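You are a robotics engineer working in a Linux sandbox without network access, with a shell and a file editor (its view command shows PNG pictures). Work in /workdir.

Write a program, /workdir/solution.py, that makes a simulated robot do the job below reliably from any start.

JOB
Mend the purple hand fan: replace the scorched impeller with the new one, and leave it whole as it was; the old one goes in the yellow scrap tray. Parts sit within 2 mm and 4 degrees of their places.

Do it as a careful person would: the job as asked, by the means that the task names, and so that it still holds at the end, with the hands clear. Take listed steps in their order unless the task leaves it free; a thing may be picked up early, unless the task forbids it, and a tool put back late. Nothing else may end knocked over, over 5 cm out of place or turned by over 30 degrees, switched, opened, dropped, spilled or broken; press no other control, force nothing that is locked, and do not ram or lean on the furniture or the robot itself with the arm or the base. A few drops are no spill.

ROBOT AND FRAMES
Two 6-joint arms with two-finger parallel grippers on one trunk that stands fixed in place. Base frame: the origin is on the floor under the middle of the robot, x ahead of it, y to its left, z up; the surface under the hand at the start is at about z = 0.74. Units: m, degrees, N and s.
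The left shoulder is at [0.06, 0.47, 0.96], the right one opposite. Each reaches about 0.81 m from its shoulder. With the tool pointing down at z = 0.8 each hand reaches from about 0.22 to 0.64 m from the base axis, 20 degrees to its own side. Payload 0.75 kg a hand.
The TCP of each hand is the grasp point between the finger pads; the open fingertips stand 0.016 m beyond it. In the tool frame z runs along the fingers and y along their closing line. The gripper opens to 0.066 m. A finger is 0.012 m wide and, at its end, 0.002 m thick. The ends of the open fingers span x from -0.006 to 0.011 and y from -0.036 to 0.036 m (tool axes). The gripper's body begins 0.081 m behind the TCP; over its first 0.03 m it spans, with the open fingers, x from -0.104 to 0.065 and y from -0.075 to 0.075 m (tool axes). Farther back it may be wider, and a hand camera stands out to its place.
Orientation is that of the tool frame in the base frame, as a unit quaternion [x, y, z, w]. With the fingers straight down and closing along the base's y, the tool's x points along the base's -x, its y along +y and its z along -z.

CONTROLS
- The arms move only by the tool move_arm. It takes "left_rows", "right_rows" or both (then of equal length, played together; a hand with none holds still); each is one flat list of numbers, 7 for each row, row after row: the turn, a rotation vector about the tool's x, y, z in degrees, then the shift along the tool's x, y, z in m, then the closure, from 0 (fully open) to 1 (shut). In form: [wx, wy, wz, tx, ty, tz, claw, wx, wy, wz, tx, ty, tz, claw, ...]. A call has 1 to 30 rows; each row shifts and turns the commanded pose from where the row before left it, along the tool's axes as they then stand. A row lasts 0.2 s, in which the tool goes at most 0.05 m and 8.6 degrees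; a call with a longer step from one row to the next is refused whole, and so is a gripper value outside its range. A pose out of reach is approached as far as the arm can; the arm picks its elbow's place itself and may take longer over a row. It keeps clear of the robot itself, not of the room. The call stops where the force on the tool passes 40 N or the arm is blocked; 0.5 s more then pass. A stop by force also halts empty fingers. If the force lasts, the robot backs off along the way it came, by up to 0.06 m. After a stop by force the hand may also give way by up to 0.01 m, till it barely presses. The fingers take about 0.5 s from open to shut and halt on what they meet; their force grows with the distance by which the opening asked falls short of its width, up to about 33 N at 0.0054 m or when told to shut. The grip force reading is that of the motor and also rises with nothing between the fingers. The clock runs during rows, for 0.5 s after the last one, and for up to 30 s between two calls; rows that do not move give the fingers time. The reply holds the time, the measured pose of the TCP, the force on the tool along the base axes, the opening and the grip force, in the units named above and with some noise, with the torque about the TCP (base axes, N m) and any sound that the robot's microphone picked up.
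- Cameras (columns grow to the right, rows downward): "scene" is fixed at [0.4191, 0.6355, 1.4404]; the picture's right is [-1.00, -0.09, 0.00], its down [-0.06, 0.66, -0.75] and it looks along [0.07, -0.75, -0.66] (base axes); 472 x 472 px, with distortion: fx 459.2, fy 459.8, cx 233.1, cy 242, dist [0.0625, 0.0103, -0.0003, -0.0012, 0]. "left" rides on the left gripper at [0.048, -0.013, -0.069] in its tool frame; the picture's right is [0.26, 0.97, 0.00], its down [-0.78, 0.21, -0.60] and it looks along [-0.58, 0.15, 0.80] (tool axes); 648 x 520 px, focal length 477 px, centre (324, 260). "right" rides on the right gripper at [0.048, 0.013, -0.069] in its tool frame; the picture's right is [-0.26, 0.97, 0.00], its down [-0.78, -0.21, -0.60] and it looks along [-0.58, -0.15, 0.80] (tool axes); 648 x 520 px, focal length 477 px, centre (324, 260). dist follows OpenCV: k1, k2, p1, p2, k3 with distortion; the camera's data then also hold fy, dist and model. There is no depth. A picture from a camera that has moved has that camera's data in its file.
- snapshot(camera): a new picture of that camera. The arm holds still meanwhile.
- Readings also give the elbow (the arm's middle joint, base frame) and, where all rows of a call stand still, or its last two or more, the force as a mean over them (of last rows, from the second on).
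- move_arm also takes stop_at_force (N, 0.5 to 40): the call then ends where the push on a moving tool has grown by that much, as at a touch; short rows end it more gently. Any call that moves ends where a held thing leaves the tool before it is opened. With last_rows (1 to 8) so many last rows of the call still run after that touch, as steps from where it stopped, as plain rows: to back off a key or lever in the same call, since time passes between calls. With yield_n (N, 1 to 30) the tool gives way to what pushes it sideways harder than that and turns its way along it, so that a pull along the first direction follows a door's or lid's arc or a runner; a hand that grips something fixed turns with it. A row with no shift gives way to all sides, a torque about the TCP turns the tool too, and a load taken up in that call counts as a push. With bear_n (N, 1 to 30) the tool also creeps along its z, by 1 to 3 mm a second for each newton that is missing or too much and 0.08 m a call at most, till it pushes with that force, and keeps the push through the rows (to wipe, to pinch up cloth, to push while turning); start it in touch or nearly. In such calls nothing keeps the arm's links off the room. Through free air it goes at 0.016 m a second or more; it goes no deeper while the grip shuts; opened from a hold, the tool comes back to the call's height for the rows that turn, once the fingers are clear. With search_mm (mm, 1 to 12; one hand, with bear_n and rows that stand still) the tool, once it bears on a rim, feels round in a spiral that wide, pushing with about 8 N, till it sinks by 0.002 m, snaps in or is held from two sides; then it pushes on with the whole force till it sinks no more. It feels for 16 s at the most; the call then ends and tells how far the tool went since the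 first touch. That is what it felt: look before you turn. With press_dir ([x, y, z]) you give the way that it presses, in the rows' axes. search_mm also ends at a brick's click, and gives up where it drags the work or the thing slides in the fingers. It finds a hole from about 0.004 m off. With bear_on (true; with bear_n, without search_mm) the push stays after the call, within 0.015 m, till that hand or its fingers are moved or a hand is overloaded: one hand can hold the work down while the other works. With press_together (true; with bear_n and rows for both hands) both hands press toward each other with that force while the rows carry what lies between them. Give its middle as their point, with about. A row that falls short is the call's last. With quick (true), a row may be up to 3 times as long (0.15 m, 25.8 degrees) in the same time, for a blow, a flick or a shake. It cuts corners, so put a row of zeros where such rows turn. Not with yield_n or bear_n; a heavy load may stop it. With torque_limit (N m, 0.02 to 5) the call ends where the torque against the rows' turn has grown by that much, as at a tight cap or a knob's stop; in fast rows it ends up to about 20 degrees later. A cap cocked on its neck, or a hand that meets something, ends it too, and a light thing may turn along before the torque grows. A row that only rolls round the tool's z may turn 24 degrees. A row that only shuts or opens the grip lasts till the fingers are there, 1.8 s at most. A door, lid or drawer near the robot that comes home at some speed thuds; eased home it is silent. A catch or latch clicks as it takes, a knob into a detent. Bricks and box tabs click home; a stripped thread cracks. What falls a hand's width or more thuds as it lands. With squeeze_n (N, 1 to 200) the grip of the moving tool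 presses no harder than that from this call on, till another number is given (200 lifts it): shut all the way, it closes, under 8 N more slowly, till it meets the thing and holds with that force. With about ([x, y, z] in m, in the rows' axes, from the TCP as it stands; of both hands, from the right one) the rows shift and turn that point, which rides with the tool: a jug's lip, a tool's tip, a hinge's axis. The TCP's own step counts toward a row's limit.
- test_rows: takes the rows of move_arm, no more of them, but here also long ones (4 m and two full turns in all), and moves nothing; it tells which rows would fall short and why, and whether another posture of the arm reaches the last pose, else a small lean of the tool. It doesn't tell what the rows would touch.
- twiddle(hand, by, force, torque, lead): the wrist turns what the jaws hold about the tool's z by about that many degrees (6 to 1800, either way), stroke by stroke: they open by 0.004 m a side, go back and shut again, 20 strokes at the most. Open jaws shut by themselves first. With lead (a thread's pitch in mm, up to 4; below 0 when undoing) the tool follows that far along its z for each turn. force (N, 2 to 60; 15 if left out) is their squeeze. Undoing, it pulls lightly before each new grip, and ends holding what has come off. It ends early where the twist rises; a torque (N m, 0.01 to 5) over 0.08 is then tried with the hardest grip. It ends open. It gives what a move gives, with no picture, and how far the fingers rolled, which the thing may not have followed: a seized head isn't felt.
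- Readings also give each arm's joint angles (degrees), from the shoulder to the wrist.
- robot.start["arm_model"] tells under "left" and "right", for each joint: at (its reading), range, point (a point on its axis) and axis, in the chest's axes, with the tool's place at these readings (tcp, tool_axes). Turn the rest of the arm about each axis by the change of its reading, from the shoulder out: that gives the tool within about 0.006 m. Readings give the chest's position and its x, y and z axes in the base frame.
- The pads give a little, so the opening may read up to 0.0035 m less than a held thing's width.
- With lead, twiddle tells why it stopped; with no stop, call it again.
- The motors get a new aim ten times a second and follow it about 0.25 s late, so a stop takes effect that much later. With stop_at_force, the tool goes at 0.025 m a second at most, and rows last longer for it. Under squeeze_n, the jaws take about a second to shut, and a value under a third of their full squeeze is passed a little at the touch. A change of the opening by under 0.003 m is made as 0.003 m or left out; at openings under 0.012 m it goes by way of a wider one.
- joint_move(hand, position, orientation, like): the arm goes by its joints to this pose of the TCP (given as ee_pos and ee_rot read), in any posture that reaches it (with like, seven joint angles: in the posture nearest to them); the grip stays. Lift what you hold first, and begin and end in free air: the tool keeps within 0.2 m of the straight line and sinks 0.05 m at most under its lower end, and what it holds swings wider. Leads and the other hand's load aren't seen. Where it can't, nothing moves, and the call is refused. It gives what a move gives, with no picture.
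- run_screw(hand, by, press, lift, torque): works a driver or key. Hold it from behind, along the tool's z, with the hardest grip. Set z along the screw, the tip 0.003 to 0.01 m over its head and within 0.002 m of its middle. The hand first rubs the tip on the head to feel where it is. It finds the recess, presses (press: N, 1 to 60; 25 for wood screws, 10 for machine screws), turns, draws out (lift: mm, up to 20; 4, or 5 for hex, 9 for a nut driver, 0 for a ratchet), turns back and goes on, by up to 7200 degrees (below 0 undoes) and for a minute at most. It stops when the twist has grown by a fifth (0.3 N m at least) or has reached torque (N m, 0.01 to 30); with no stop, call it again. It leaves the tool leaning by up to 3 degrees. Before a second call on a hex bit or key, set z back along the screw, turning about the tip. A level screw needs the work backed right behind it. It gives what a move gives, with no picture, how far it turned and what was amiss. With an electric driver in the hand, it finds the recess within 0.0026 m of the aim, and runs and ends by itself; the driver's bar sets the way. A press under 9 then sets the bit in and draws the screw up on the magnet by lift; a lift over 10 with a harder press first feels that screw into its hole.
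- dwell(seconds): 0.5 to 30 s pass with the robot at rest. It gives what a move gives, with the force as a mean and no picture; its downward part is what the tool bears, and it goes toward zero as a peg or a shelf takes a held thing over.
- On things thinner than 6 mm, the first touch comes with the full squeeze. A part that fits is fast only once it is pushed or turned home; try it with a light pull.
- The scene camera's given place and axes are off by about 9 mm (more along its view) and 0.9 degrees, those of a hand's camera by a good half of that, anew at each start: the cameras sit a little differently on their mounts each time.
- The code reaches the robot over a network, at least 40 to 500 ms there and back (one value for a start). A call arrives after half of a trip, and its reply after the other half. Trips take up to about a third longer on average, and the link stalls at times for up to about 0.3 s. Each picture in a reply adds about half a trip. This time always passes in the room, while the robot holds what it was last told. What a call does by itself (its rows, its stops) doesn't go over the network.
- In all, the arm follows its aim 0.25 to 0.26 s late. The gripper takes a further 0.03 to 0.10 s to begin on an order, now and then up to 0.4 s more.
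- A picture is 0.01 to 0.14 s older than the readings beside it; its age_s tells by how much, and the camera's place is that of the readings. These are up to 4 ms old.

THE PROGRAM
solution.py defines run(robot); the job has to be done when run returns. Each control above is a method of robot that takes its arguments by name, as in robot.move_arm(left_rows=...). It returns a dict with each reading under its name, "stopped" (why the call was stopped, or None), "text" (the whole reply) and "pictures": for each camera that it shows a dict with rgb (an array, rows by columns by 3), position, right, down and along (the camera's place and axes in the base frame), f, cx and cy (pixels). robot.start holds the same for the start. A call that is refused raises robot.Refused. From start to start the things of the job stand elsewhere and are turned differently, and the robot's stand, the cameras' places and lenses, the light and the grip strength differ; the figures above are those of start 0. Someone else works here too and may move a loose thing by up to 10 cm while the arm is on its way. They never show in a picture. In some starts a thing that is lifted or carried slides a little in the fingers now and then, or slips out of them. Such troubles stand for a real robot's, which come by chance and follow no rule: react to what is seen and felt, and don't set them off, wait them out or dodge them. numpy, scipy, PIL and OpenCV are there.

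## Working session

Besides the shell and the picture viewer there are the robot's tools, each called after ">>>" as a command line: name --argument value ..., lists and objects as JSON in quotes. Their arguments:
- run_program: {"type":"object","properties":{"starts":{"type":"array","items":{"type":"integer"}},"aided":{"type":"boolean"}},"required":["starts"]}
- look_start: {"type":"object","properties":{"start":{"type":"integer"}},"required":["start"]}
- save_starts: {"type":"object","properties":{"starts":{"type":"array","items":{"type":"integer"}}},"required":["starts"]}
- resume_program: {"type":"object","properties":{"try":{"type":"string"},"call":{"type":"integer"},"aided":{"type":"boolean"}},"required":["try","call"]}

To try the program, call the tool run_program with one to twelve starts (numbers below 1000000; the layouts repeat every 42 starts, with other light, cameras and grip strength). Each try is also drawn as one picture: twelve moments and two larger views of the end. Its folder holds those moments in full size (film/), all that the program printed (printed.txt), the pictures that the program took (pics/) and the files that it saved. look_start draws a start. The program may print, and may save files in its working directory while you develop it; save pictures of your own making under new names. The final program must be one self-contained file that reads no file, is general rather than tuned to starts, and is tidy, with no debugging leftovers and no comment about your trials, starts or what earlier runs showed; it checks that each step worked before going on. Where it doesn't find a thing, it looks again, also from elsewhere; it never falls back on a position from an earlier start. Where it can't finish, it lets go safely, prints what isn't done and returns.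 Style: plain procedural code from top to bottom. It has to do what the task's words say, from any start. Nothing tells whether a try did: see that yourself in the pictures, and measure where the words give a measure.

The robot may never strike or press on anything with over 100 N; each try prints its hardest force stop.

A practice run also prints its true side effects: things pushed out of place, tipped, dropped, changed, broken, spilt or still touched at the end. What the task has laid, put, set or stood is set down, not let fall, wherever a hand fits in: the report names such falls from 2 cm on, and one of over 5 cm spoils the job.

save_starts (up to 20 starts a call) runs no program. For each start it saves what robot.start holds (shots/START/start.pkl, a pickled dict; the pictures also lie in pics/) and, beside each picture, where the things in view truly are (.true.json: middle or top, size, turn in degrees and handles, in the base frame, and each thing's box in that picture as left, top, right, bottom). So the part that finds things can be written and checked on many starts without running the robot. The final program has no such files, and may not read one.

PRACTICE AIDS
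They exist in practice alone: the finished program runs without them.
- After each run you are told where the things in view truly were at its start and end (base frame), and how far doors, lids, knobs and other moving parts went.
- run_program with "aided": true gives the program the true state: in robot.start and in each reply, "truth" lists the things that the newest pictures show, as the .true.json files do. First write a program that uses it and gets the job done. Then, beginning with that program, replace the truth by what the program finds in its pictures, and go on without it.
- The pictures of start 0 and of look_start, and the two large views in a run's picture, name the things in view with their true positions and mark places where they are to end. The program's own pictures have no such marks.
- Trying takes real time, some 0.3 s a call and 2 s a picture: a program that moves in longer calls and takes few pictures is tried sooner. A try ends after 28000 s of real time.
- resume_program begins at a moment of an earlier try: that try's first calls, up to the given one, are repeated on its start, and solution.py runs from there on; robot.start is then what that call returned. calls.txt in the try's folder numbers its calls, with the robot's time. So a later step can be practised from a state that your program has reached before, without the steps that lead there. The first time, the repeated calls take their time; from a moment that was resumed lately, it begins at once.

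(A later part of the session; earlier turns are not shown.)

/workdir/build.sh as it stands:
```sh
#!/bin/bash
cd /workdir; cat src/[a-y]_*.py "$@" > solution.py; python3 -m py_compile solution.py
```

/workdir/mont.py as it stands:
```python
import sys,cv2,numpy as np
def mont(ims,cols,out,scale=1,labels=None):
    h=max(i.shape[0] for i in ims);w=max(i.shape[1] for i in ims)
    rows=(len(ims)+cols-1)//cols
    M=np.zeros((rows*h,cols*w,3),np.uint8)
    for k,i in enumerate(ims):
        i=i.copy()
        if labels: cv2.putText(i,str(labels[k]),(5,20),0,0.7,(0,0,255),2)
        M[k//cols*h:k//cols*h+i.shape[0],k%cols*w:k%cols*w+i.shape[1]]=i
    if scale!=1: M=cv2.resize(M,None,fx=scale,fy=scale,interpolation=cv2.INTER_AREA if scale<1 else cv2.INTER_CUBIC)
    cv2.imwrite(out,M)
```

```bash
cd /workdir; cat src/h_survey.py src/i_plan.py
```

```text
# ---------------------------------------------------------------- surveying the table

HEADING, LEAN = -45 * DEG, 15 * DEG
LOOKOUTS = [[(0.25, 0.22, -8), (0.25, 0.04, -8)], [(0.3, 0.12, -20), (0.42, 0.2, -10), (0.25, 0.34, -8)]]


def take_pictures(job, arm, lookouts):
    """Pictures of the table from above, each with the tool's pose as read."""
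    pictures = []
    for x, y, lean in lookouts:
        pose = tool_pose([x, y * arm['side'], 1.0], -15 * DEG * arm['side'], lean * DEG)
        if job['fixture'] is None:
            glide(arm, pose)
        else:
            travel(job, arm, pose)
        pictures.append((snapshot(arm), arm['read']))
    return pictures


def first_views(job, arm):
    """Calibrates the hand's camera and gives its views of the table."""
    pictures = []
    for lookouts in LOOKOUTS:
        pictures += take_pictures(job, arm, lookouts)
        if calibrate_camera(arm, [picture for picture, _ in pictures]):
            views = [view_of(arm, *item) for item in pictures]
            arm['table'] = table_colour(views)
            go_home(job, arm)
            return views
    raise Trouble('the %s camera does not show its fingers' % arm['hand'])


def view_fan(job, arm, offsets, heading, lean):
    """Sights the fan from each of these offsets from its head. Gives the read and the true places of the tool."""
    pairs = []
    for offset in offsets:
        travel(job, arm, tool_pose(carry(job['fixture'], np.array(offset) * MM), heading + yaw_of(job['fixture']), lean))
        if sight_fan(job, look(arm), (15, 6), 90)['good']:
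            pairs.append((arm['read'][:3, 3], true_pose(arm)[:3, 3]))
    return np.array(pairs).reshape(-1, 2, 3)


def anchor_fixture(job):
    """Sets the fixture's place and yaw so that the left tool's true places agree best with its readings."""
    arm = job['left']
    pairs = view_fan(job, arm, [(-95, -35, 170), (-15, 55, 170), (-80, 50, 150)], HEADING, 5 * DEG)
    if len(pairs) < 2:
        raise Trouble('the fan is not seen clearly')
    read, true = pairs[:, 0, :2] @ [1, 1j], pairs[:, 1, :2] @ [1, 1j]
    spin = np.vdot(true - true.mean(), read - read.mean())
    shift = read.mean() - spin / abs(spin) * true.mean()
    change = upright([shift.real, shift.imag, 0], np.angle(spin))
    job['fixture'] = change @ job['fixture']
    arm['bias'] = difference(change @ true_pose(arm), arm['read'])


def survey(job):
    """Finds the fan, the tray, the new impeller and the bare parts of the table."""
    left, right = job['left'], job['right']
    go_home(job, left)
    views = first_views(job, right) + first_views(job, left)
    for arm in (left, right, None):
        if spot_fan(job, views):
            break
        if arm is None:
            raise Trouble('the fan is not found')
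        views += [view_of(arm, *item) for item in take_pictures(job, arm, LOOKOUTS[1])]
        go_home(job, arm)
    anchor_fixture(job)
    go_home(job, left)
    if not any(len(view_fan(job, right, [offset], 50 * DEG, LEAN)) for offset in ((-70, -135, 170), (-90, -160, 200))):
        raise Trouble('the right hand does not see the fan')
    job['bare'] = bare_table(views)
    for name in ('tray', 'new impeller'):
        if not note_thing(job, views, name) and not search(job, name):
            raise Trouble('the %s is not found' % name)


def note_thing(job, views, name):
    pose = spot_thing(job, views, name)
    if pose is not None:
        job['places'][name] = pose
    return pose is not None


def search(job, name):
    """Looks for a loose thing from above, with either hand, and notes where the others are now."""
    last = job['places'].get(name)
    arms = [job['left'], job['right']][::-1 if last is not None and last[1, 3] < -0.05 else 1]
    for lookouts in LOOKOUTS:
        for arm in arms:
            if not arm['held']:
                make_way(job, arm)
                views = [view_of(arm, *item) for item in take_pictures(job, arm, lookouts)]
                for other in set(job['places']) - {name}:
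                    note_thing(job, views, other)
                if note_thing(job, views, name):
                    return True
    return False


def look_at(job, arm, place, distance):
    """Looks at a place from about this distance, past whatever the hand holds."""
    prisms, ray = obstacles(job), turn([17 * DEG * bool(arm['held']), 0, 0]) @ UP
    options = []
    for lean in range(0, 41, 5):
        for aside in (0, -20, 20):
            for stretch in (1, 1.25, 1.5):
                tool = tool_pose([0, 0, 0], azimuth_of(arm, place) + aside * DEG, lean * DEG)
                pose = frame(place - carry(tool @ arm['camera'], ray * distance * stretch)) @ tool
                options.append((abs(lean - 10) / 3 + abs(aside) / 10 + 20 * (stretch - 1), pose))
    _, best = cheapest(options, lambda pose: strain(job, arm, raised(pose, -0.015), arm['opening'], prisms))
    if best is not None:
        travel(job, arm, best[0])
    return look(arm)


def locate(job, name, arm=None):
    """Makes sure where a loose thing is now: first from near by, then all over the table."""
    for _ in range(2):
        place = job['places'][name][:3, 3]
        left, right = (length((place - job[hand]['points'][0])[:2]) for hand in ('left', 'right'))
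        eye = arm or job['left' if left < max(right, 0.65) else 'right']
        make_way(job, eye)
        view = look_at(job, eye, np.r_[place[:2], TABLE + 0.012], 0.2 if name == 'tray' else 0.17)
        pose, share = match_thing(view, name, upright([*place[:2], TABLE], yaw_of(job['places'][name])), 0.025)
        if share > 0.6:
            job['places'][name] = pose
            return
        if not note_thing(job, [view], name) and not search(job, name):
            break
    raise Trouble('the %s is not found' % name)


# ---------------------------------------------------------------- choosing grips and places

def grip_on(name, pose, heading, lean):
    """The tool's pose for gripping a part that stands at this pose; the heading counts from the part's own axes."""
    return grip_pose(carry(pose, UP * THINGS[name]['grip'] * MM), yaw_of(pose) + heading, lean)


def held_with(name, heading, lean):
    """The part's pose in the tool's axes under such a grip."""
    return inverse(grip_on(name, np.eye(4), heading, lean))


def heading_in(held):
    """The tool's heading in the axes of the part that it holds."""
    return yaw_of(inverse(held) @ tool_pose([0, 0, 0]))


def fitting_grip(job, name, pose):
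    """The left hand's best grip on a part at this pose that also suits the head: its cost and (arm, heading, lean)."""
    arm, thing, prisms = job['left'], THINGS[name], obstacles(job, name)
    opening, period = thing['opening'] * MM, 2 * np.pi / thing['folds']
    azimuth = azimuth_of(arm, pose[:3, 3]) - yaw_of(pose)
    options = []
    for aside in thing['asides']:
        for k in range(thing['folds']):
            heading = HEADING + aside * DEG
            askew = abs(wrapped(heading + k * period - azimuth)) / DEG
            options += [(abs(aside) / 6 + abs(lean - 15) / 3 + askew / 10, heading + k * period, heading, lean * DEG)
                        for lean in range(0, 31, 5) if askew < 70]
    cost, best = cheapest(options, lambda there, here, lean: strain(job, arm, grip_on(name, pose, there, lean), opening, prisms) +
                          strain(job, arm, grip_on(name, seat_of(job, name), here, lean), opening, prisms[:1]))
    return cost, best and (arm, best[0], best[2])


def tray_place(job, arm, held):
    """How this hand best lays the impeller that it holds so into the tray: the cost and the tool's pose."""
    tray, part = job['places']['tray'], held
    tray = upright([*tray[:2, 3], TABLE + np.clip(tray[2, 3] - TABLE, -0.006, 0.006)], yaw_of(tray))
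    prisms = [prism for prism in obstacles(job, 'old impeller') if prism[1] != THINGS['tray']['radius']]
    prisms += [(tray @ frame([x * MM, y * MM, 0]), size, 25) for sign in (1, -1)
               for x, y, size in ((sign * 71, 0, (20, 76)), (0, sign * 56, (91, 20)))]
    azimuth, options = azimuth_of(arm, tray[:3, 3]), []
    for x in (-22, -11, 0, 11, 22):
        for y in (-8, 0, 8):
            for aside in (0, -15, 15, -30, 30):
                for tip in (0, 10, 20):
                    place = carry(tray, np.array([x, y, 4 + 0.33 * tip]) * MM)
                    pose = upright(place, azimuth + aside * DEG) @ frame(axes=turn([0, -tip * DEG, 0]) @ turn(-UP * heading_in(part)))
                    options.append((abs(x) / 8 + abs(y) / 3 + abs(aside) / 15 + tip / 2.5, pose @ inverse(part)))
    cost, best = cheapest(options, lambda pose: strain(job, arm, pose, 0.042, prisms))
    return cost, best and best[0]


def table_grips(job, name, pose, onward):
    """The best grip by either hand on a part at this pose, counting onward(arm, held): its cost and (arm, heading, lean)."""
    prisms, opening = obstacles(job, name), THINGS[name]['opening'] * MM
    options = []
    for arm in (job['left'], job['right']):
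        azimuth = azimuth_of(arm, pose[:3, 3]) - yaw_of(pose)
        for lean in np.arange(0, 46, 5) * DEG:
            cost, best = cheapest([(abs(aside) / 10, azimuth + aside * DEG) for aside in range(-60, 61, 10)],
                                  lambda heading: strain(job, arm, grip_on(name, pose, heading, lean), opening, prisms))
            if best:
                options.append((cost + abs(lean / DEG - 15) / 3, arm, best[0], lean))
    return cheapest(options, lambda arm, heading, lean: onward(arm, held_with(name, heading, lean)))


def free_spot(job, arm, name, held, taker, suits=lambda pose: 0.0):
    """Where on the bare table this hand best sets down a part that it holds so, for the taker: the cost and the pose."""
    thing, prisms = THINGS[name], obstacles(job, name)
    cells = GRID[::3, ::3].reshape(-1, 3)
    bare = job['bare'][::3, ::3].ravel() - thing['radius']
    clear = np.min([gaps(cells, prism)[0] for prism in prisms], axis=0) - thing['radius']
    own, other = (np.linalg.norm((cells - each['points'][0])[:, :2], axis=1) for each in (arm, taker))
    lean = tilt_of(inverse(held) @ tool_pose([0, 0, 0])) / DEG
    costs = np.linalg.norm((cells - job['fixture'][:3, 3])[:, :2], axis=1) / 0.03 + np.maximum(other - 0.58, 0) / 0.006
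    costs += np.maximum(25 - bare, 0) / 2 + np.maximum(35 - clear, 0) / 2
    usable = (bare > 8) & (clear > 12) & (costs < 30) & (own < 0.6 + 0.003 * lean) & (own > 0.2 + 0.01 * lean)
    options = [(cost + abs(aside) / 10, upright(cell, azimuth_of(arm, cell) + aside * DEG - heading_in(held)))
               for cell, cost in zip(cells[usable], costs[usable]) for aside in (0, -25, 25)]

    def extra(pose):
        cost = strain(job, arm, pose @ inverse(held), thing['opening'] * MM, prisms)
        return cost + suits(pose) if cost < np.inf else cost

    cost, best = cheapest(options, extra)
    return cost, best and best[0]


def holding_pose(job):
    """The right tool's pose on the handle that leaves the left hand room at the head."""
    arm, prisms = job['right'], obstacles(job)
    place = carry(job['fixture'], np.array([0, -72, 47]) * MM)
    working = np.vstack([carry(raised(grip_on('cup', seat_of(job, 'cup'), HEADING, LEAN), height), hand_points(OPEN))
                         for height in (0, 0.025, 0.05, 0.075)])
    options = [(abs(lean - 40) / 2 + abs(heading - 80) / 5, grip_pose(place, heading * DEG, lean * DEG, roll * DEG))
               for heading in range(40, 121, 10) for lean in range(20, 51, 5) for roll in (90, -90)]
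    _, best = cheapest(options, lambda pose: strain(job, arm, raised(pose, 0.012), 0, prisms) +
                       2 * max(45 - distance_between(carry(pose, hand_points(0)), working), 0))
    if best is None:
        raise Trouble('the right hand cannot reach the handle')
    return best[0]
```

```bash
cd /workdir; cat src/j_handle.py src/k_steps.py; cat x_dev.py t10.py dev.py
```

```text
# ---------------------------------------------------------------- handling the parts

def sight_part(job, arm, name):
    """Looks at a part under the hand, on the fan or on the table, and gives its pose."""
    view = look(arm)
    if name in job['fitted']:
        result = sight_fan(job, view, play=0.3 if name in job['tight'] else 1.0)
        if not result['good']:
            raise Trouble('the %s is not seen on the fan' % name)
        return seat_of(job, name) @ nudged(np.eye(4), result['offset'])
    last = job['places'][name]
    pose, share = match_thing(view, name, upright([*last[:2, 3], TABLE], yaw_of(last)), 0.02)
    if share < 0.55:
        raise Trouble('the %s is not where it was' % name)
    job['places'][name] = pose
    return pose


def grasp(job, name, arm, heading, lean):
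    """Brings the open fingers over a part, centres them by sight, goes down and shuts them."""
    thing = THINGS[name]
    hover = thing['height'] - thing['grip'] + 10
    set_opening(arm, thing['opening'] * MM)
    pose = seat_of(job, name) if name in job['fitted'] else job['places'][name]
    travel(job, arm, raised(grip_on(name, pose, heading, lean), (hover + 12) * MM))
    for _ in range(4):
        pose = sight_part(job, arm, name)
        grip = grip_on(name, pose, heading, lean)
        if arrived(arm, raised(grip, hover * MM), 3 * MM):
            break
        glide(arm, raised(grip, hover * MM), 0.006)
    settle(arm, raised(grip, hover * MM), 1.3 * MM)
    if lower(arm, grip, [hover - 14, (hover - 14) / 2, 0.5]) is not None and miss_of(arm, grip)[2] < -3 * MM:
        raise Trouble('the fingers are stopped on the way down to the %s' % name)
    settle(arm, grip, 1.6 * MM)
    set_opening(arm, 0, squeeze_n=thing['squeeze'])
    if abs(arm['opening'] / MM - thing['width']) > 4.5:
        raise Trouble('the fingers did not close on the %s' % name)
    arm['held'] = {'name': name, 'pose': inverse(true_pose(arm)) @ pose}


def check_held(arm):
    """Looks at the part in the hand and gives the view."""
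    view = look(arm)
    if not sight_held(view):
        raise Trouble('the %s does not sit well in the fingers' % arm['held']['name'])
    return view


def pick_up(job, name, arm, heading, lean):
    make_way(job, arm)
    grasp(job, name, arm, heading, lean)
    del job['places'][name]
    glide(arm, raised(true_pose(arm), 0.02), 0.004)
    check_held(arm)


def let_go(arm, opening=None):
    """Opens the fingers and draws them straight up."""
    thing, arm['held'] = THINGS[arm['held']['name']], None
    start = true_pose(arm)
    set_opening(arm, opening or thing['opening'] * MM)
    glide(arm, raised(start, (thing['height'] - thing['grip'] + 20) * MM), 0.004)


def set_down(job, arm, pose):
    """Stands the held part on the table."""
    name = arm['held']['name']
    if pose is None:
        raise Trouble('there is no free place for the %s' % name)
    travel(job, arm, raised(pose @ inverse(arm['held']['pose']), 0.032))
    sight_held(look(arm))
    height = lower(arm, pose @ inverse(arm['held']['pose']), [22, 13, *np.arange(7, -13, -2.5)])
    if height is None or height > 9:
        job['bare'][np.linalg.norm(GRID - pose[:3, 3], axis=2) < 0.05] = 0
        raise Trouble('the %s does not come to rest on the table' % name)
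    job['places'][name] = upright(pose[:3, 3], yaw_of(pose))
    let_go(arm)
    sight_part(job, arm, name)


def park(job, arm):
    set_down(job, arm, free_spot(job, arm, arm['held']['name'], arm['held']['pose'], arm)[1])


def hold_fan(job):
    """Presses the handle down with the shut right hand, so that tight parts can be pulled off the head."""
    arm, pose = job['right'], holding_pose(job)
    make_way(job, arm)
    set_opening(arm, 0, squeeze_n=20)
    travel(job, arm, raised(pose, 0.025))
    settle(arm, raised(pose, 0.02), 2.5 * MM)
    if lower(arm, pose, np.arange(8, -15, -2.5)) is None:
        raise Trouble('the right hand does not feel the handle')
    for force in (8, 12, 16, 20):
        if arm['force'][2] < 17:
            check_move(arm, push(arm, force))
    if arm['force'][2] < 12 or length(miss_of(arm, pose)[:3]) > 0.015:
        raise Trouble('the right hand does not bear on the handle')


def head_height(job):
    """How high (mm) the uppermost part or the motor's shaft stands."""
    return max([51] + [THINGS[name]['seat'] + THINGS[name]['height'] for name in job['fitted']])


def pull_off(job, name):
    """Takes the uppermost part off the head."""
    arm = job['left']
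    if name in job['tight'] and not job['right']['pushing']:
        hold_fan(job)
    arm['heard'] = ''
    grasp(job, name, arm, HEADING, LEAN)
    start = true_pose(arm)
    for _ in range(12):
        risen = -miss_of(arm, start)[2]
        if 'pop' in arm['heard']:
            job['tight'].discard(name)
        if name not in job['tight'] or risen > 0.008 or arm['force'][2] < -25:
            break
        glide(arm, raised(start, risen + 0.003), 0.0015)
    if name in job['tight']:
        glide(arm, start, 0.002)
        let_go(arm)
        release_fan(job)
        raise Trouble('the %s does not come off' % name)
    glide(arm, raised(start, 0.01), 0.002)
    job['fitted'].pop()
    glide(arm, raised(start, (head_height(job) + 10 - THINGS[name]['seat']) * MM), 0.003)
    if not sight_fan(job, check_held(arm))['good']:
        raise Trouble('the fan is not seen in its fixture')


def insert(job, name):
    """Lowers the held part on to its seat, aligning it by sight."""
    arm, thing = job['left'], THINGS[name]

    def goal_at(yaw):
        return seat_of(job, name) @ upright([0, 0, 0], yaw) @ inverse(arm['held']['pose'])

    yaws = np.arange(thing['folds']) * 2 * np.pi / thing['folds']
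    _, best = cheapest([(abs(wrapped(yaw + heading_in(arm['held']['pose']) - HEADING)) / (6 * DEG), yaw) for yaw in yaws],
                       lambda yaw: strain(job, arm, goal_at(yaw), arm['opening'], obstacles(job)[:1]))
    if best is None:
        raise Trouble('the %s cannot be seated with this grip' % name)
    above = head_height(job) + 10 - thing['seat']
    travel(job, arm, raised(goal_at(best[0]), (above + 4) * MM))
    for _ in range(4):
        for height in (above - 4, thing['entry']):
            if not sight_fan(job, check_held(arm), (2, 1), 15)['good']:
                raise Trouble('the head is not seen under the %s' % name)
            goal = goal_at(best[0])
            glide(arm, raised(goal, height * MM), 0.003)
            settle(arm, raised(goal, height * MM), (1.0 if height == thing['entry'] else 2.0) * MM)
        height = lower(arm, goal, [thing['entry'] - 4, *np.arange(2, -7, -2)])
        if height is not None and height > 3:
            glide(arm, raised(goal, (height - 3) * MM), 0.001)
            height = -miss_of(arm, goal)[2] / MM
        if height is not None and height <= 3:
            return
        glide(arm, raised(goal, above * MM), 0.003)
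    raise Trouble('the %s does not go on' % name)


def press_home(arm):
    """Pushes straight down, harder and harder, till the part under the hand snaps in, and eases off again."""
    start = true_pose(arm)
    for force in range(4, 29, 3):
        if 'snap' in arm['heard'] or arm['force'][2] > 27 or miss_of(arm, start)[2] > 0.005 or not push(arm, force):
            break
    push(arm, 0.0)


def press_top(job, name):
    """Presses on the middle of a part that lies loose on its seat."""
    arm = job['left']
    top = grip_pose(carry(seat_of(job, name), UP * THINGS[name]['height'] * MM), HEADING, LEAN)
    set_opening(arm, 0, squeeze_n=20)
    travel(job, arm, raised(top, 0.02))
    settle(arm, raised(top, 0.012), MM)
    if lower(arm, top, np.arange(6, -7, -2)) is not None:
        press_home(arm)
    glide(arm, raised(top, 0.02), 0.004)
    set_opening(arm, OPEN)


def sits_well(job, name):
    """Looks at the uppermost part: whether it is in its place on the head."""
    arm = job['left']
    travel(job, arm, raised(grip_on(name, seat_of(job, name), HEADING, LEAN), (THINGS[name]['height'] + 15) * MM))
    result = sight_fan(job, look(arm), play=2.0)
    offset = result['offset']
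    return result['good'] and result['share'][2] > 0.6 and length(offset[:3]) < 1.8 * MM and length(offset[3:5]) < 3 * DEG


def lay_in_tray(job, arm, pose):
    """Lowers the held old impeller into the tray and sees that it lies there."""
    travel(job, arm, raised(pose, 0.036))
    settle(arm, raised(pose, 0.032), 2 * MM)
    height = lower(arm, pose, [24, 15, *np.arange(8, -13, -2.5)])
    if height is None or height > 12:
        raise Trouble('the old impeller does not come to rest in the tray')
    job['places']['old impeller'] = upright(job['places']['tray'][:3, 3])
    let_go(arm, 0.042)
    if not seen_in_tray(job, arm):
        raise Trouble('the old impeller is not seen in the tray')


def seen_in_tray(job, arm):
    tray = job['places']['tray']
    set_opening(arm, OPEN)
    view = look_at(job, arm, np.r_[tray[:2, 3], TABLE + 0.012], 0.22)
    seen, share = match_thing(view, 'tray', tray, 0.025)
    points = carry(inverse(seen), on_level(view, np.argwhere(coloured(view, 'brown'))[:, ::-1], seen[2, 3] - TABLE + 0.014))
    inside = (np.abs(points[:, :2]) < [0.051, 0.036]).all(1)
    scale = view['f'] * MM / length(camera_of(view)[:3, 3] - seen[:3, 3])
    if share > 0.5 and inside.sum() / scale ** 2 > 150:
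        job['scrapped'] = True
        job['places'].pop('old impeller', None)
    return job['scrapped']


# ---------------------------------------------------------------- the steps of the job

def holder_of(job, name):
    return next((job[hand] for hand in ('left', 'right') if job[hand]['held'] and job[hand]['held']['name'] == name), None)


def take_off(job, name):
    """Takes a part off the head and stands it on the table."""
    if name in job['fitted']:
        pull_off(job, name)
    if holder_of(job, name):
        park(job, job['left'])


def scrap(job, name):
    """Takes the old impeller off the shaft and lays it in the tray, by way of the table where the tray is far."""
    if name in job['fitted']:
        pull_off(job, name)
    release_fan(job)
    for _ in range(3):
        if job['scrapped']:
            return
        arm = holder_of(job, name)
        if arm is None:
            locate(job, name)
            _, grip = table_grips(job, name, job['places'][name], lambda arm, held: tray_place(job, arm, held)[0])
            if grip is None:
                raise Trouble('neither hand can take the old impeller to the tray')
            arm = grip[0]
            pick_up(job, name, *grip)
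        if tray_place(job, arm, arm['held']['pose'])[0] < 45:
            locate(job, 'tray', arm)
            check_held(arm)
            cost, pose = tray_place(job, arm, arm['held']['pose'])
            if cost < 50:
                lay_in_tray(job, arm, pose)
                return
        taker = min(job['left'], job['right'], key=lambda each: length(each['points'][0] - job['places']['tray'][:3, 3]))
        set_down(job, arm, free_spot(job, arm, name, arm['held']['pose'], taker, lambda pose: table_grips(
            job, name, pose, lambda arm, held: tray_place(job, arm, held)[0])[0])[1])
    raise Trouble('the tray is out of reach')


def fetch(job, name):
    """Takes a part from the table into the left hand, after bringing it nearer where it lies awkwardly."""
    def better_spot(arm, held):
        return free_spot(job, arm, name, held, job['left'], lambda pose: fitting_grip(job, name, pose)[0])

    for patience in (20, 35, 60):
        locate(job, name)
        cost, grip = fitting_grip(job, name, job['places'][name])
        relay = table_grips(job, name, job['places'][name], lambda arm, held: better_spot(arm, held)[0])[1] \
            if cost > patience else None
        if relay is None:
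            break
        pick_up(job, name, *relay)
        set_down(job, relay[0], better_spot(relay[0], relay[0]['held']['pose'])[1])
    if grip is None or relay is not None:
        raise Trouble('the %s is out of reach' % name)
    pick_up(job, name, *grip)


def put_on(job, name):
    """Puts a part on the head and presses it home, unless it is the duct, which only rests there."""
    arm = job['left']
    if name in job['fitted']:
        if sits_well(job, name) and (name == 'duct' or name in job['tight']):
            return
        if name in job['tight']:
            raise Trouble('the %s is not seen in its place' % name)
        pull_off(job, name)
    else:
        if holder_of(job, name):
            park(job, holder_of(job, name))
        fetch(job, name)
    arm['heard'] = ''
    insert(job, name)
    job['fitted'].append(name)
    if name != 'duct':
        press_home(arm)
    let_go(arm)
    if name != 'duct' and 'snap' not in arm['heard']:
        press_top(job, name)
    if 'snap' in arm['heard']:
        job['tight'].add(name)
    if not sits_well(job, name) or (name != 'duct' and name not in job['tight']):
        raise Trouble('the %s does not sit in its place' % name)


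def recover(job, name):
    """After a step went wrong: frees the hands, lifts them and notes where a lost part may be."""
    for arm in (job['left'], job['right']):
        if arm is job['right'] and arm['pushing']:
            continue
        if arm['pushing']:
            push(arm, 0.0)
        if arm['held'] and (slipped(arm) or name in job['fitted']):
            if name not in job['fitted']:
                job['places'][name] = upright([*true_pose(arm)[:2, 3], TABLE], yaw_of(true_pose(arm) @ arm['held']['pose']))
            arm['held'] = None
        pose = true_pose(arm)
        if not arm['held'] and arm is job['left'] and name in THINGS:
            set_opening(arm, max(THINGS[name]['opening'] * MM, arm['opening']))
        if pose[2, 3] < TABLE + 0.11:
            glide(arm, raised(pose, TABLE + 0.11 - pose[2, 3]), 0.006)
        if not arm['held']:
            set_opening(arm, OPEN)


def attempt(job, step, name):
    """Does a step, beginning it anew where it goes wrong. Tells whether it got done."""
    for tried in range(6):
        try:
            if tried:
                recover(job, name)
            step(job, name)
            return True
        except (Trouble, job['left']['robot'].Refused) as trouble:
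            print('Trouble:', trouble)
    return False


def withdraw(job, name):
    """Sets down whatever is held and takes both hands clear."""
    if job['fixture'] is not None:
        release_fan(job)
        for arm in (job['left'], job['right']):
            if arm['held']:
                park(job, arm)
    for arm in (job['left'], job['right']):
        go_home(job, arm)


STEPS = [(lambda job, name: survey(job), 'table', 'survey the table'),
         (take_off, 'cup', 'take off the rear cup'),
         (take_off, 'duct', 'take off the air duct'),
         (scrap, 'old impeller', 'put the scorched impeller in the tray'),
         (put_on, 'new impeller', 'fit the new impeller'),
         (put_on, 'duct', 'put back the air duct'),
         (put_on, 'cup', 'put back the rear cup')]


def run(robot):
    job = {'left': make_arm(robot, 'left'), 'right': make_arm(robot, 'right'), 'fixture': None, 'body': np.eye(4),
           'fitted': ['old impeller', 'duct', 'cup'], 'tight': {'old impeller', 'cup'}, 'places': {}, 'scrapped': False}
    for done, (step, name, _) in enumerate(STEPS):
        if not attempt(job, step, name):
            print('Not done:', '; '.join(words for _, _, words in STEPS[done:]))
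            attempt(job, recover, name)
            break
    else:
        print('The fan is mended and the scorched impeller lies in the tray.')
    attempt(job, withdraw, name)

import pickle,time,traceback
np.set_printoptions(precision=1,suppress=True,linewidth=200)
LOG=[];NOTES=open('notes.txt','w');DEPTH=[0];SHOTS=[0];TRUTH={}
def note(*a): print('  '*DEPTH[0]+' '.join(str(x) for x in a),file=NOTES,flush=True)
def short(p): return '%s y%.1f t%.1f'%((p[:3,3]-UP*TABLE)/MM,yaw_of(p)/DEG,tilt_of(p)/DEG)
_send=send
def send(arm,aims,**o):
    ok=_send(arm,aims,**o);r=arm['reply']
    extra=[l for l in r['text'].split('\n') if not any(l.startswith(k) for k in('left_','right_','left joints','right joints','clock','chest','stops so far'))]
    MOVES.append(dict(call=CALLS[0],hand=arm['hand'],aims=list(aims),aim=arm['aim'],read=arm['read'],joints=arm['joints'],force=arm['force'],torque=np.array(r[arm['hand']+'_wrist_torque']),o=o,text=r['text'],held=bool(arm['held']),bias=arm['bias']))
    note('>',arm['hand'][0],'c%d'%CALLS[0],'t%.0f'%r['clock'],'tip',(carry(true_pose(arm),[.0031,0,.016])-UP*TABLE)/MM,'F',arm['force'],'R%.0f'%r['right_force'][2] if arm['hand']=='left' and JOB['right']['pushing'] else '','w%.1f'%(arm['opening']/MM),{k:v for k,v in o.items() if k!='press_dir'} or '',r['stopped'] or '',extra or '')
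    return ok
CALLS=[0];STATES={};MOVES=[]
class Counted:
    def __init__(s,r): s.r=r;s.start=r.start;s.Refused=r.Refused
    def __getattr__(s,n):
        def call(**k): CALLS[0]+=1;return getattr(s.r,n)(**k)
        return call
def snapshot(arm):
    r=arm['robot'].snapshot(camera=arm['hand']);p=r['pictures'][arm['hand']];SHOTS[0]+=1
    T={t['name']:t for t in r.get('truth') or [] if 'centre' in t}
    ch=[]
    for n,k in(('rear cup','cup'),('air duct','duct'),('scorched impeller','old'),('new impeller','new'),('rejected hand fan','fan'),('yellow scrap tray','tray')):
        if n in T:
            t=T[n];s='%s(%d %d %d y%d t%d)'%(k,round(t['centre'][0]*1000),round(t['centre'][1]*1000),round(t['foot_top_z'][0]*1000-740),t['yaw']+90,t['tilt'])
            if TRUTH.get(k)!=s: ch.append(s);TRUTH[k]=s
    cv2.imwrite('s%03d.png'%SHOTS[0],p['rgb'][...,::-1])
    p['n']=SHOTS[0];LOG.append(dict(n=SHOTS[0],call=CALLS[0],pic={k:v for k,v in p.items() if k!='rgb'},hand=arm['hand'],arm={k:(dict(v) if k=='held' and v else v) for k,v in arm.items() if k not in('robot','reply')},job=pickle.loads(pickle.dumps({k:v for k,v in JOB.items() if k not in('left','right','bare')})),truth=T,fits=[]))
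    note('# s%d'%SHOTS[0],'c%d'%CALLS[0],*ch);return p
JOB={}
_make_view=make_view
def make_view(p,*a):
    v=_make_view(p,*a);v['n']=p.get('n');return v
_fit=fit
def fit(scene,*a,**k):
    r=_fit(scene,*a,**k);out=[]
    for view,shape,pose,solids in scene(r['x']):
        t,u,n=outline(view,shape,pose,solids)
        if len(t): o,c=nearest_steps(view,t[:,6].astype(int),u,n,2);out.append(np.c_[u,(np.abs(o)<1)&(c>.2)])
    if out and view.get('n'): LOG[view['n']-1]['fits'].append((traceback.extract_stack()[-2].name,np.vstack(out).astype('f4')))
    return r
def wrap(name,say=None,enter=True):
    f=globals().get(name)
    if f is None: return
    def g(*a,**k):
        if enter: STATES[CALLS[0]]=pickle.dumps({k:({q:w for q,w in v.items() if q not in('robot','reply')} if k in('left','right') else v) for k,v in JOB.items()})
        if enter: note('*',name,*[x if isinstance(x,str) else x['hand'] if isinstance(x,dict) and 'hand' in x else '%.3g'%x if isinstance(x,float) else '' for x in a]);DEPTH[0]+=1
        try: r=f(*a,**k)
        except Trouble as e:
            if not hasattr(e,'said'): note('!! Trouble',e);e.said=1
            raise
        finally: DEPTH[0]-=enter
        if say: note('=',name,say(r,*a))
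        return r
    globals()[name]=g
for n in('survey','search','locate','grasp','pick_up','set_down','hold_fan','pull_off','insert','press_home','press_top','let_go','fetch','scrap','put_on','take_off','recover','lay_in_tray','withdraw'): wrap(n)
wrap('sits_well',lambda r,*a:r,False);wrap('seen_in_tray',lambda r,*a:r,False)
STEPS=[(globals().get(f.__name__,f),n,w) for f,n,w in STEPS]
_attempt=attempt
def attempt(job,*a):
    global JOB
    JOB=job;return _attempt(job,*a)
_run=run
def run(robot):
    try: _run(Counted(robot))
    finally: dump()
wrap('sight_fan',lambda r,job,v,*a:'%s bias %s body %s off %s %s %s'%(r['good'],r['bias']/POSE_STEP,np.r_[r['body'][:2,3]/MM,yaw_of(r['body'])/DEG],r['offset']/POSE_STEP,np.round(np.array(r['share'])*100).astype(int),r['count']),False)
wrap('match_thing',lambda r,v,n,*a:'s%s %s %s %.2f'%(v['n'],n,short(r[0]),r[1]),False)
wrap('sight_held',lambda r,v:'%s in hand %s; world %s'%(r,v['arm']['held']['pose'][:3,3]/MM,short(true_pose(v['arm'])@v['arm']['held']['pose'])),False)
wrap('anchor_fixture',lambda r,job:short(job['fixture']))
wrap('lower',lambda r,*a:r and round(r,1))
wrap('table_grips',lambda r,*a:(round(r[0],1),r[1] and (r[1][0]['hand'],round(r[1][1]/DEG),round(r[1][2]/DEG))),False)
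def dump(): pickle.dump(STATES,open('states.pkl','wb'));pickle.dump(LOG,open('log.pkl','wb'));pickle.dump(MOVES,open('moves.pkl','wb'))

def restore(robot,blob,call):
    import base64,zlib
    JOB.update(pickle.loads(zlib.decompress(base64.b64decode(blob))));CALLS[0]=call
    for h in('left','right'): JOB[h].update(robot=robot,reply=robot.start)
    return JOB
# offline planning over the saved layouts
from dev import *
import json,time
def truth(s):
    T={}
    for f in glob.glob(f'/workdir/pics/*.true.json')+glob.glob(f'/workdir/shots/{s}/pics/*.true.json'):
        if f'/shots/{s}/' not in f: continue
        d=json.load(open(f))
        for t in (d if isinstance(d,list) else d['things']):
            if 'centre' in t or 'middle' in t: T[t['name']]=t
    return T
if __name__=='__main__':
    print(glob.glob('/workdir/shots/3/**',recursive=True));T=truth(3);print(T.keys());print(T['yellow scrap tray'],T.get('hand fan leaflet'))
import glob,pickle,sys
for f in sorted(glob.glob('/workdir/src/[a-y]_*.py')): exec(compile(open(f).read(),f,'exec'))
from mont import mont
np.set_printoptions(precision=2,suppress=True,linewidth=170)
def draw(view,items,scale=1,gamma=.7,reach=2,rot=True):
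    im=(255*(view['rgb'][...,::-1]/255)**gamma).astype('u1').copy()
    im=cv2.resize(im,None,fx=scale,fy=scale,interpolation=cv2.INTER_CUBIC)
    for shape,pose,solids in items:
        t,u,n=outline(view,shape,pose,solids)
        if not len(t): continue
        o,c=nearest_steps(view,t[:,6].astype(int),u,n,reach)
        for p,nn,oo,cc in zip(u,n,o,c):
            q=(p+.5)*scale-.5
            col=(0,255,0) if abs(oo)<1 and cc>.2 else (0,0,255)
            cv2.circle(im,(int(q[0]*16),int(q[1]*16)),16,col,-1,cv2.LINE_AA,4)
    return cv2.rotate(im,cv2.ROTATE_180) if rot else im
class Rob: pass
def fake(start):
    r=Rob();r.start=pickle.load(open(f'/workdir/shots/{start%42}/start.pkl','rb'));return {h:make_arm(r,h) for h in('left','right')}
def survey_data(s,run='011'):
    L=pickle.load(open(f'/workdir/runs/{run}_start{s}/log.pkl','rb'));A=fake(s)
    T={t['name']:t for l in L for t in l['truth'] if 'centre' in t}
    for h,a in A.items(): assert calibrate_camera(a,[l['pic'] for l in L if l['hand']==h][:2]+[a['robot'].start['pictures'][h]])
    V=[view_of(A[l['hand']],l['pic'],l['read']) for l in L]
    for h,a in A.items(): a['table']=table_colour([v for v in V[:4] if v['arm'] is a])
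    return A,V,T
def fan_items(job,v,r,top):
    fx=inverse(nudged(v['read'],r['bias'])@v['arm']['camera'])@job['fixture']
    return fan_outlines(v,fx,fx@r['body'],top,r['offset'])
def scatter(x,y,c=None,title='',w=300,h=300):
    im=np.full((h,w,3),255,'u1');x=np.array(x,float);y=np.array(y,float)
    x0,x1,y0,y1=x.min(),x.max(),y.min(),y.max();X=lambda v:int(15+(v-x0)/(x1-x0+1e-9)*(w-30));Y=lambda v:int(h-15-(v-y0)/(y1-y0+1e-9)*(h-45))
    cv2.line(im,(X(0),0),(X(0),h),(200,200,200));cv2.line(im,(0,Y(0)),(w,Y(0)),(200,200,200))
    c=np.zeros(len(x)) if c is None else (np.array(c,float)-np.min(c))/(np.ptp(c)+1e-9)
    for a,b,k in zip(x,y,c): cv2.circle(im,(X(a),Y(b)),2,(int(255*(1-k)),0,int(255*k)),-1)
    cv2.putText(im,'%s x[%.2f %.2f] y[%.2f %.2f]'%(title,x0,x1,y0,y1),(2,14),0,.42,(0,0,0),1);cv2.rectangle(im,(0,0),(w-1,h-1),(0,0,0));return im
```

```bash
cd /workdir; ./build.sh x_dev.py; python3 t10.py; cat vw.py; nproc
```

```text
['/workdir/shots/3/', '/workdir/shots/3/start.pkl', '/workdir/shots/3/pics', '/workdir/shots/3/pics/000_scene.png', '/workdir/shots/3/pics/000_left.json', '/workdir/shots/3/pics/000_left.png', '/workdir/shots/3/pics/000_scene.json', '/workdir/shots/3/pics/000_scene.true.json', '/workdir/shots/3/pics/000_right.true.json', '/workdir/shots/3/pics/000_right.png', '/workdir/shots/3/pics/000_left.true.json', '/workdir/shots/3/pics/000_right.json']
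dict_keys(['air duct', 'new impeller', 'rear cup', 'scorched impeller', 'rejected hand fan', 'yellow scrap tray'])
{'name': 'yellow scrap tray', 'centre': [0.52, -0.005, 0.752], 'size': [0.11, 0.08, 0.025], 'yaw': -90.0, 'tilt': 0, 'foot_top_z': [0.74, 0.765], 'box': [0, 97, 55, 132]} None
#!/usr/bin/env python3
"""vw.py RUN n n n ... [-c cols] [-s scale] [-z x0,y0,x1,y1] [-r raw]: hand pictures (upright) with last fits"""
import sys,glob,pickle,cv2,numpy as np
from mont import mont
a=sys.argv[1:];opt={}
for k in('-c','-s','-z','-r'):
    if k in a: i=a.index(k);opt[k]=a[i+1];del a[i:i+2]
d=glob.glob('/workdir/runs/%s*'%a[0])[0]
try: L=pickle.load(open(d+'/log.pkl','rb'))
except Exception: L=None
ims=[];sc=float(opt.get('-s',1))
for n in a[1:]:
    if n[0]=='f':
        im=cv2.imread(sorted(glob.glob(d+'/film/*'))[int(n[1:])]);ims.append(cv2.resize(im,None,fx=sc,fy=sc,interpolation=cv2.INTER_CUBIC));continue
    n=int(n);im=cv2.imread(d+'/s%03d.png'%n);im=(255*(im/255)**.7).astype('u1')
    im=cv2.resize(im,None,fx=sc,fy=sc,interpolation=cv2.INTER_CUBIC if sc>1 else cv2.INTER_AREA)
    if L and '-r' not in opt:
        best={}
        for name,p in L[n-1]['fits']:
            if name not in best or p[:,2].sum()>=best[name][:,2].sum(): best[name]=p
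        for p in best.values():
            for u,v,m in p: cv2.circle(im,(int(((u+.5)*sc-.5)*16),int(((v+.5)*sc-.5)*16)),18,(0,255,0) if m else (0,0,255),-1,cv2.LINE_AA,4)
    im=cv2.rotate(im,cv2.ROTATE_180)
    if '-z' in opt:
        x0,y0,x1,y1=[int(float(q)*sc) for q in opt['-z'].split(',')];im=im[y0:y1,x0:x1]
    ims.append(im)
mont(ims,int(opt.get('-c',min(len(ims),2))),'/workdir/v/o.png',labels=a[1:])
2
```

>>> run_program --starts '[2]' --aided true

```text
start 2: the program ran to its end; ended at 427 s after 268 calls; force stops 0; side effects: none; picture: runs/015_start2/film.png
truly, at the start (base frame, m): air duct middle [0.405, 0.095, 0.792], turned -90.0 degrees; new impeller middle [0.25, 0.003, 0.747], turned -24.0 degrees; rear cup middle [0.405, 0.095, 0.796], turned -90.0 degrees; scorched impeller middle [0.405, 0.095, 0.791], turned -90.0 degrees; yellow scrap tray top [0.52, -0.055, 0.744], turned -90.0 degrees; rejected hand fan middle [0.405, 0.038, 0.768], turned -90.0 degrees; yellow scrap tray middle [0.52, -0.055, 0.752], turned -90.0 degrees; guide pillar middle [0.51, -0.377, 0.766], turned -90.0 degrees
truly, at the end (base frame, m): air duct middle [0.404, 0.095, 0.792], turned -90.0 degrees; new impeller middle [0.404, 0.095, 0.791], turned 65.0 degrees; rear cup middle [0.404, 0.095, 0.796], turned -90.0 degrees; scorched impeller middle [0.533, -0.057, 0.751], turned -158.0 degrees; yellow scrap tray top [0.517, -0.058, 0.744], turned -90.0 degrees; guide pillar middle [0.51, -0.377, 0.766], turned -90.0 degrees; guide pillar middle [0.51, -0.422, 0.766], turned -90.0 degrees; guide pillar middle [0.51, -0.467, 0.766], turned -90.0 degrees; pillar block middle [0.51, -0.445, 0.748], turned -90.0 degrees; guide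 pillar middle [0.51, -0.512, 0.766], turned -90.0 degrees; core insert middle [0.595, -0.43, 0.756], turned -90.0 degrees; rejected hand fan middle [0.405, 0.038, 0.768], turned -90.0 degrees; core insert middle [0.595, -0.505, 0.756], turned -90.0 degrees
The fan is mended and the scorched impeller lies in the tray.
```

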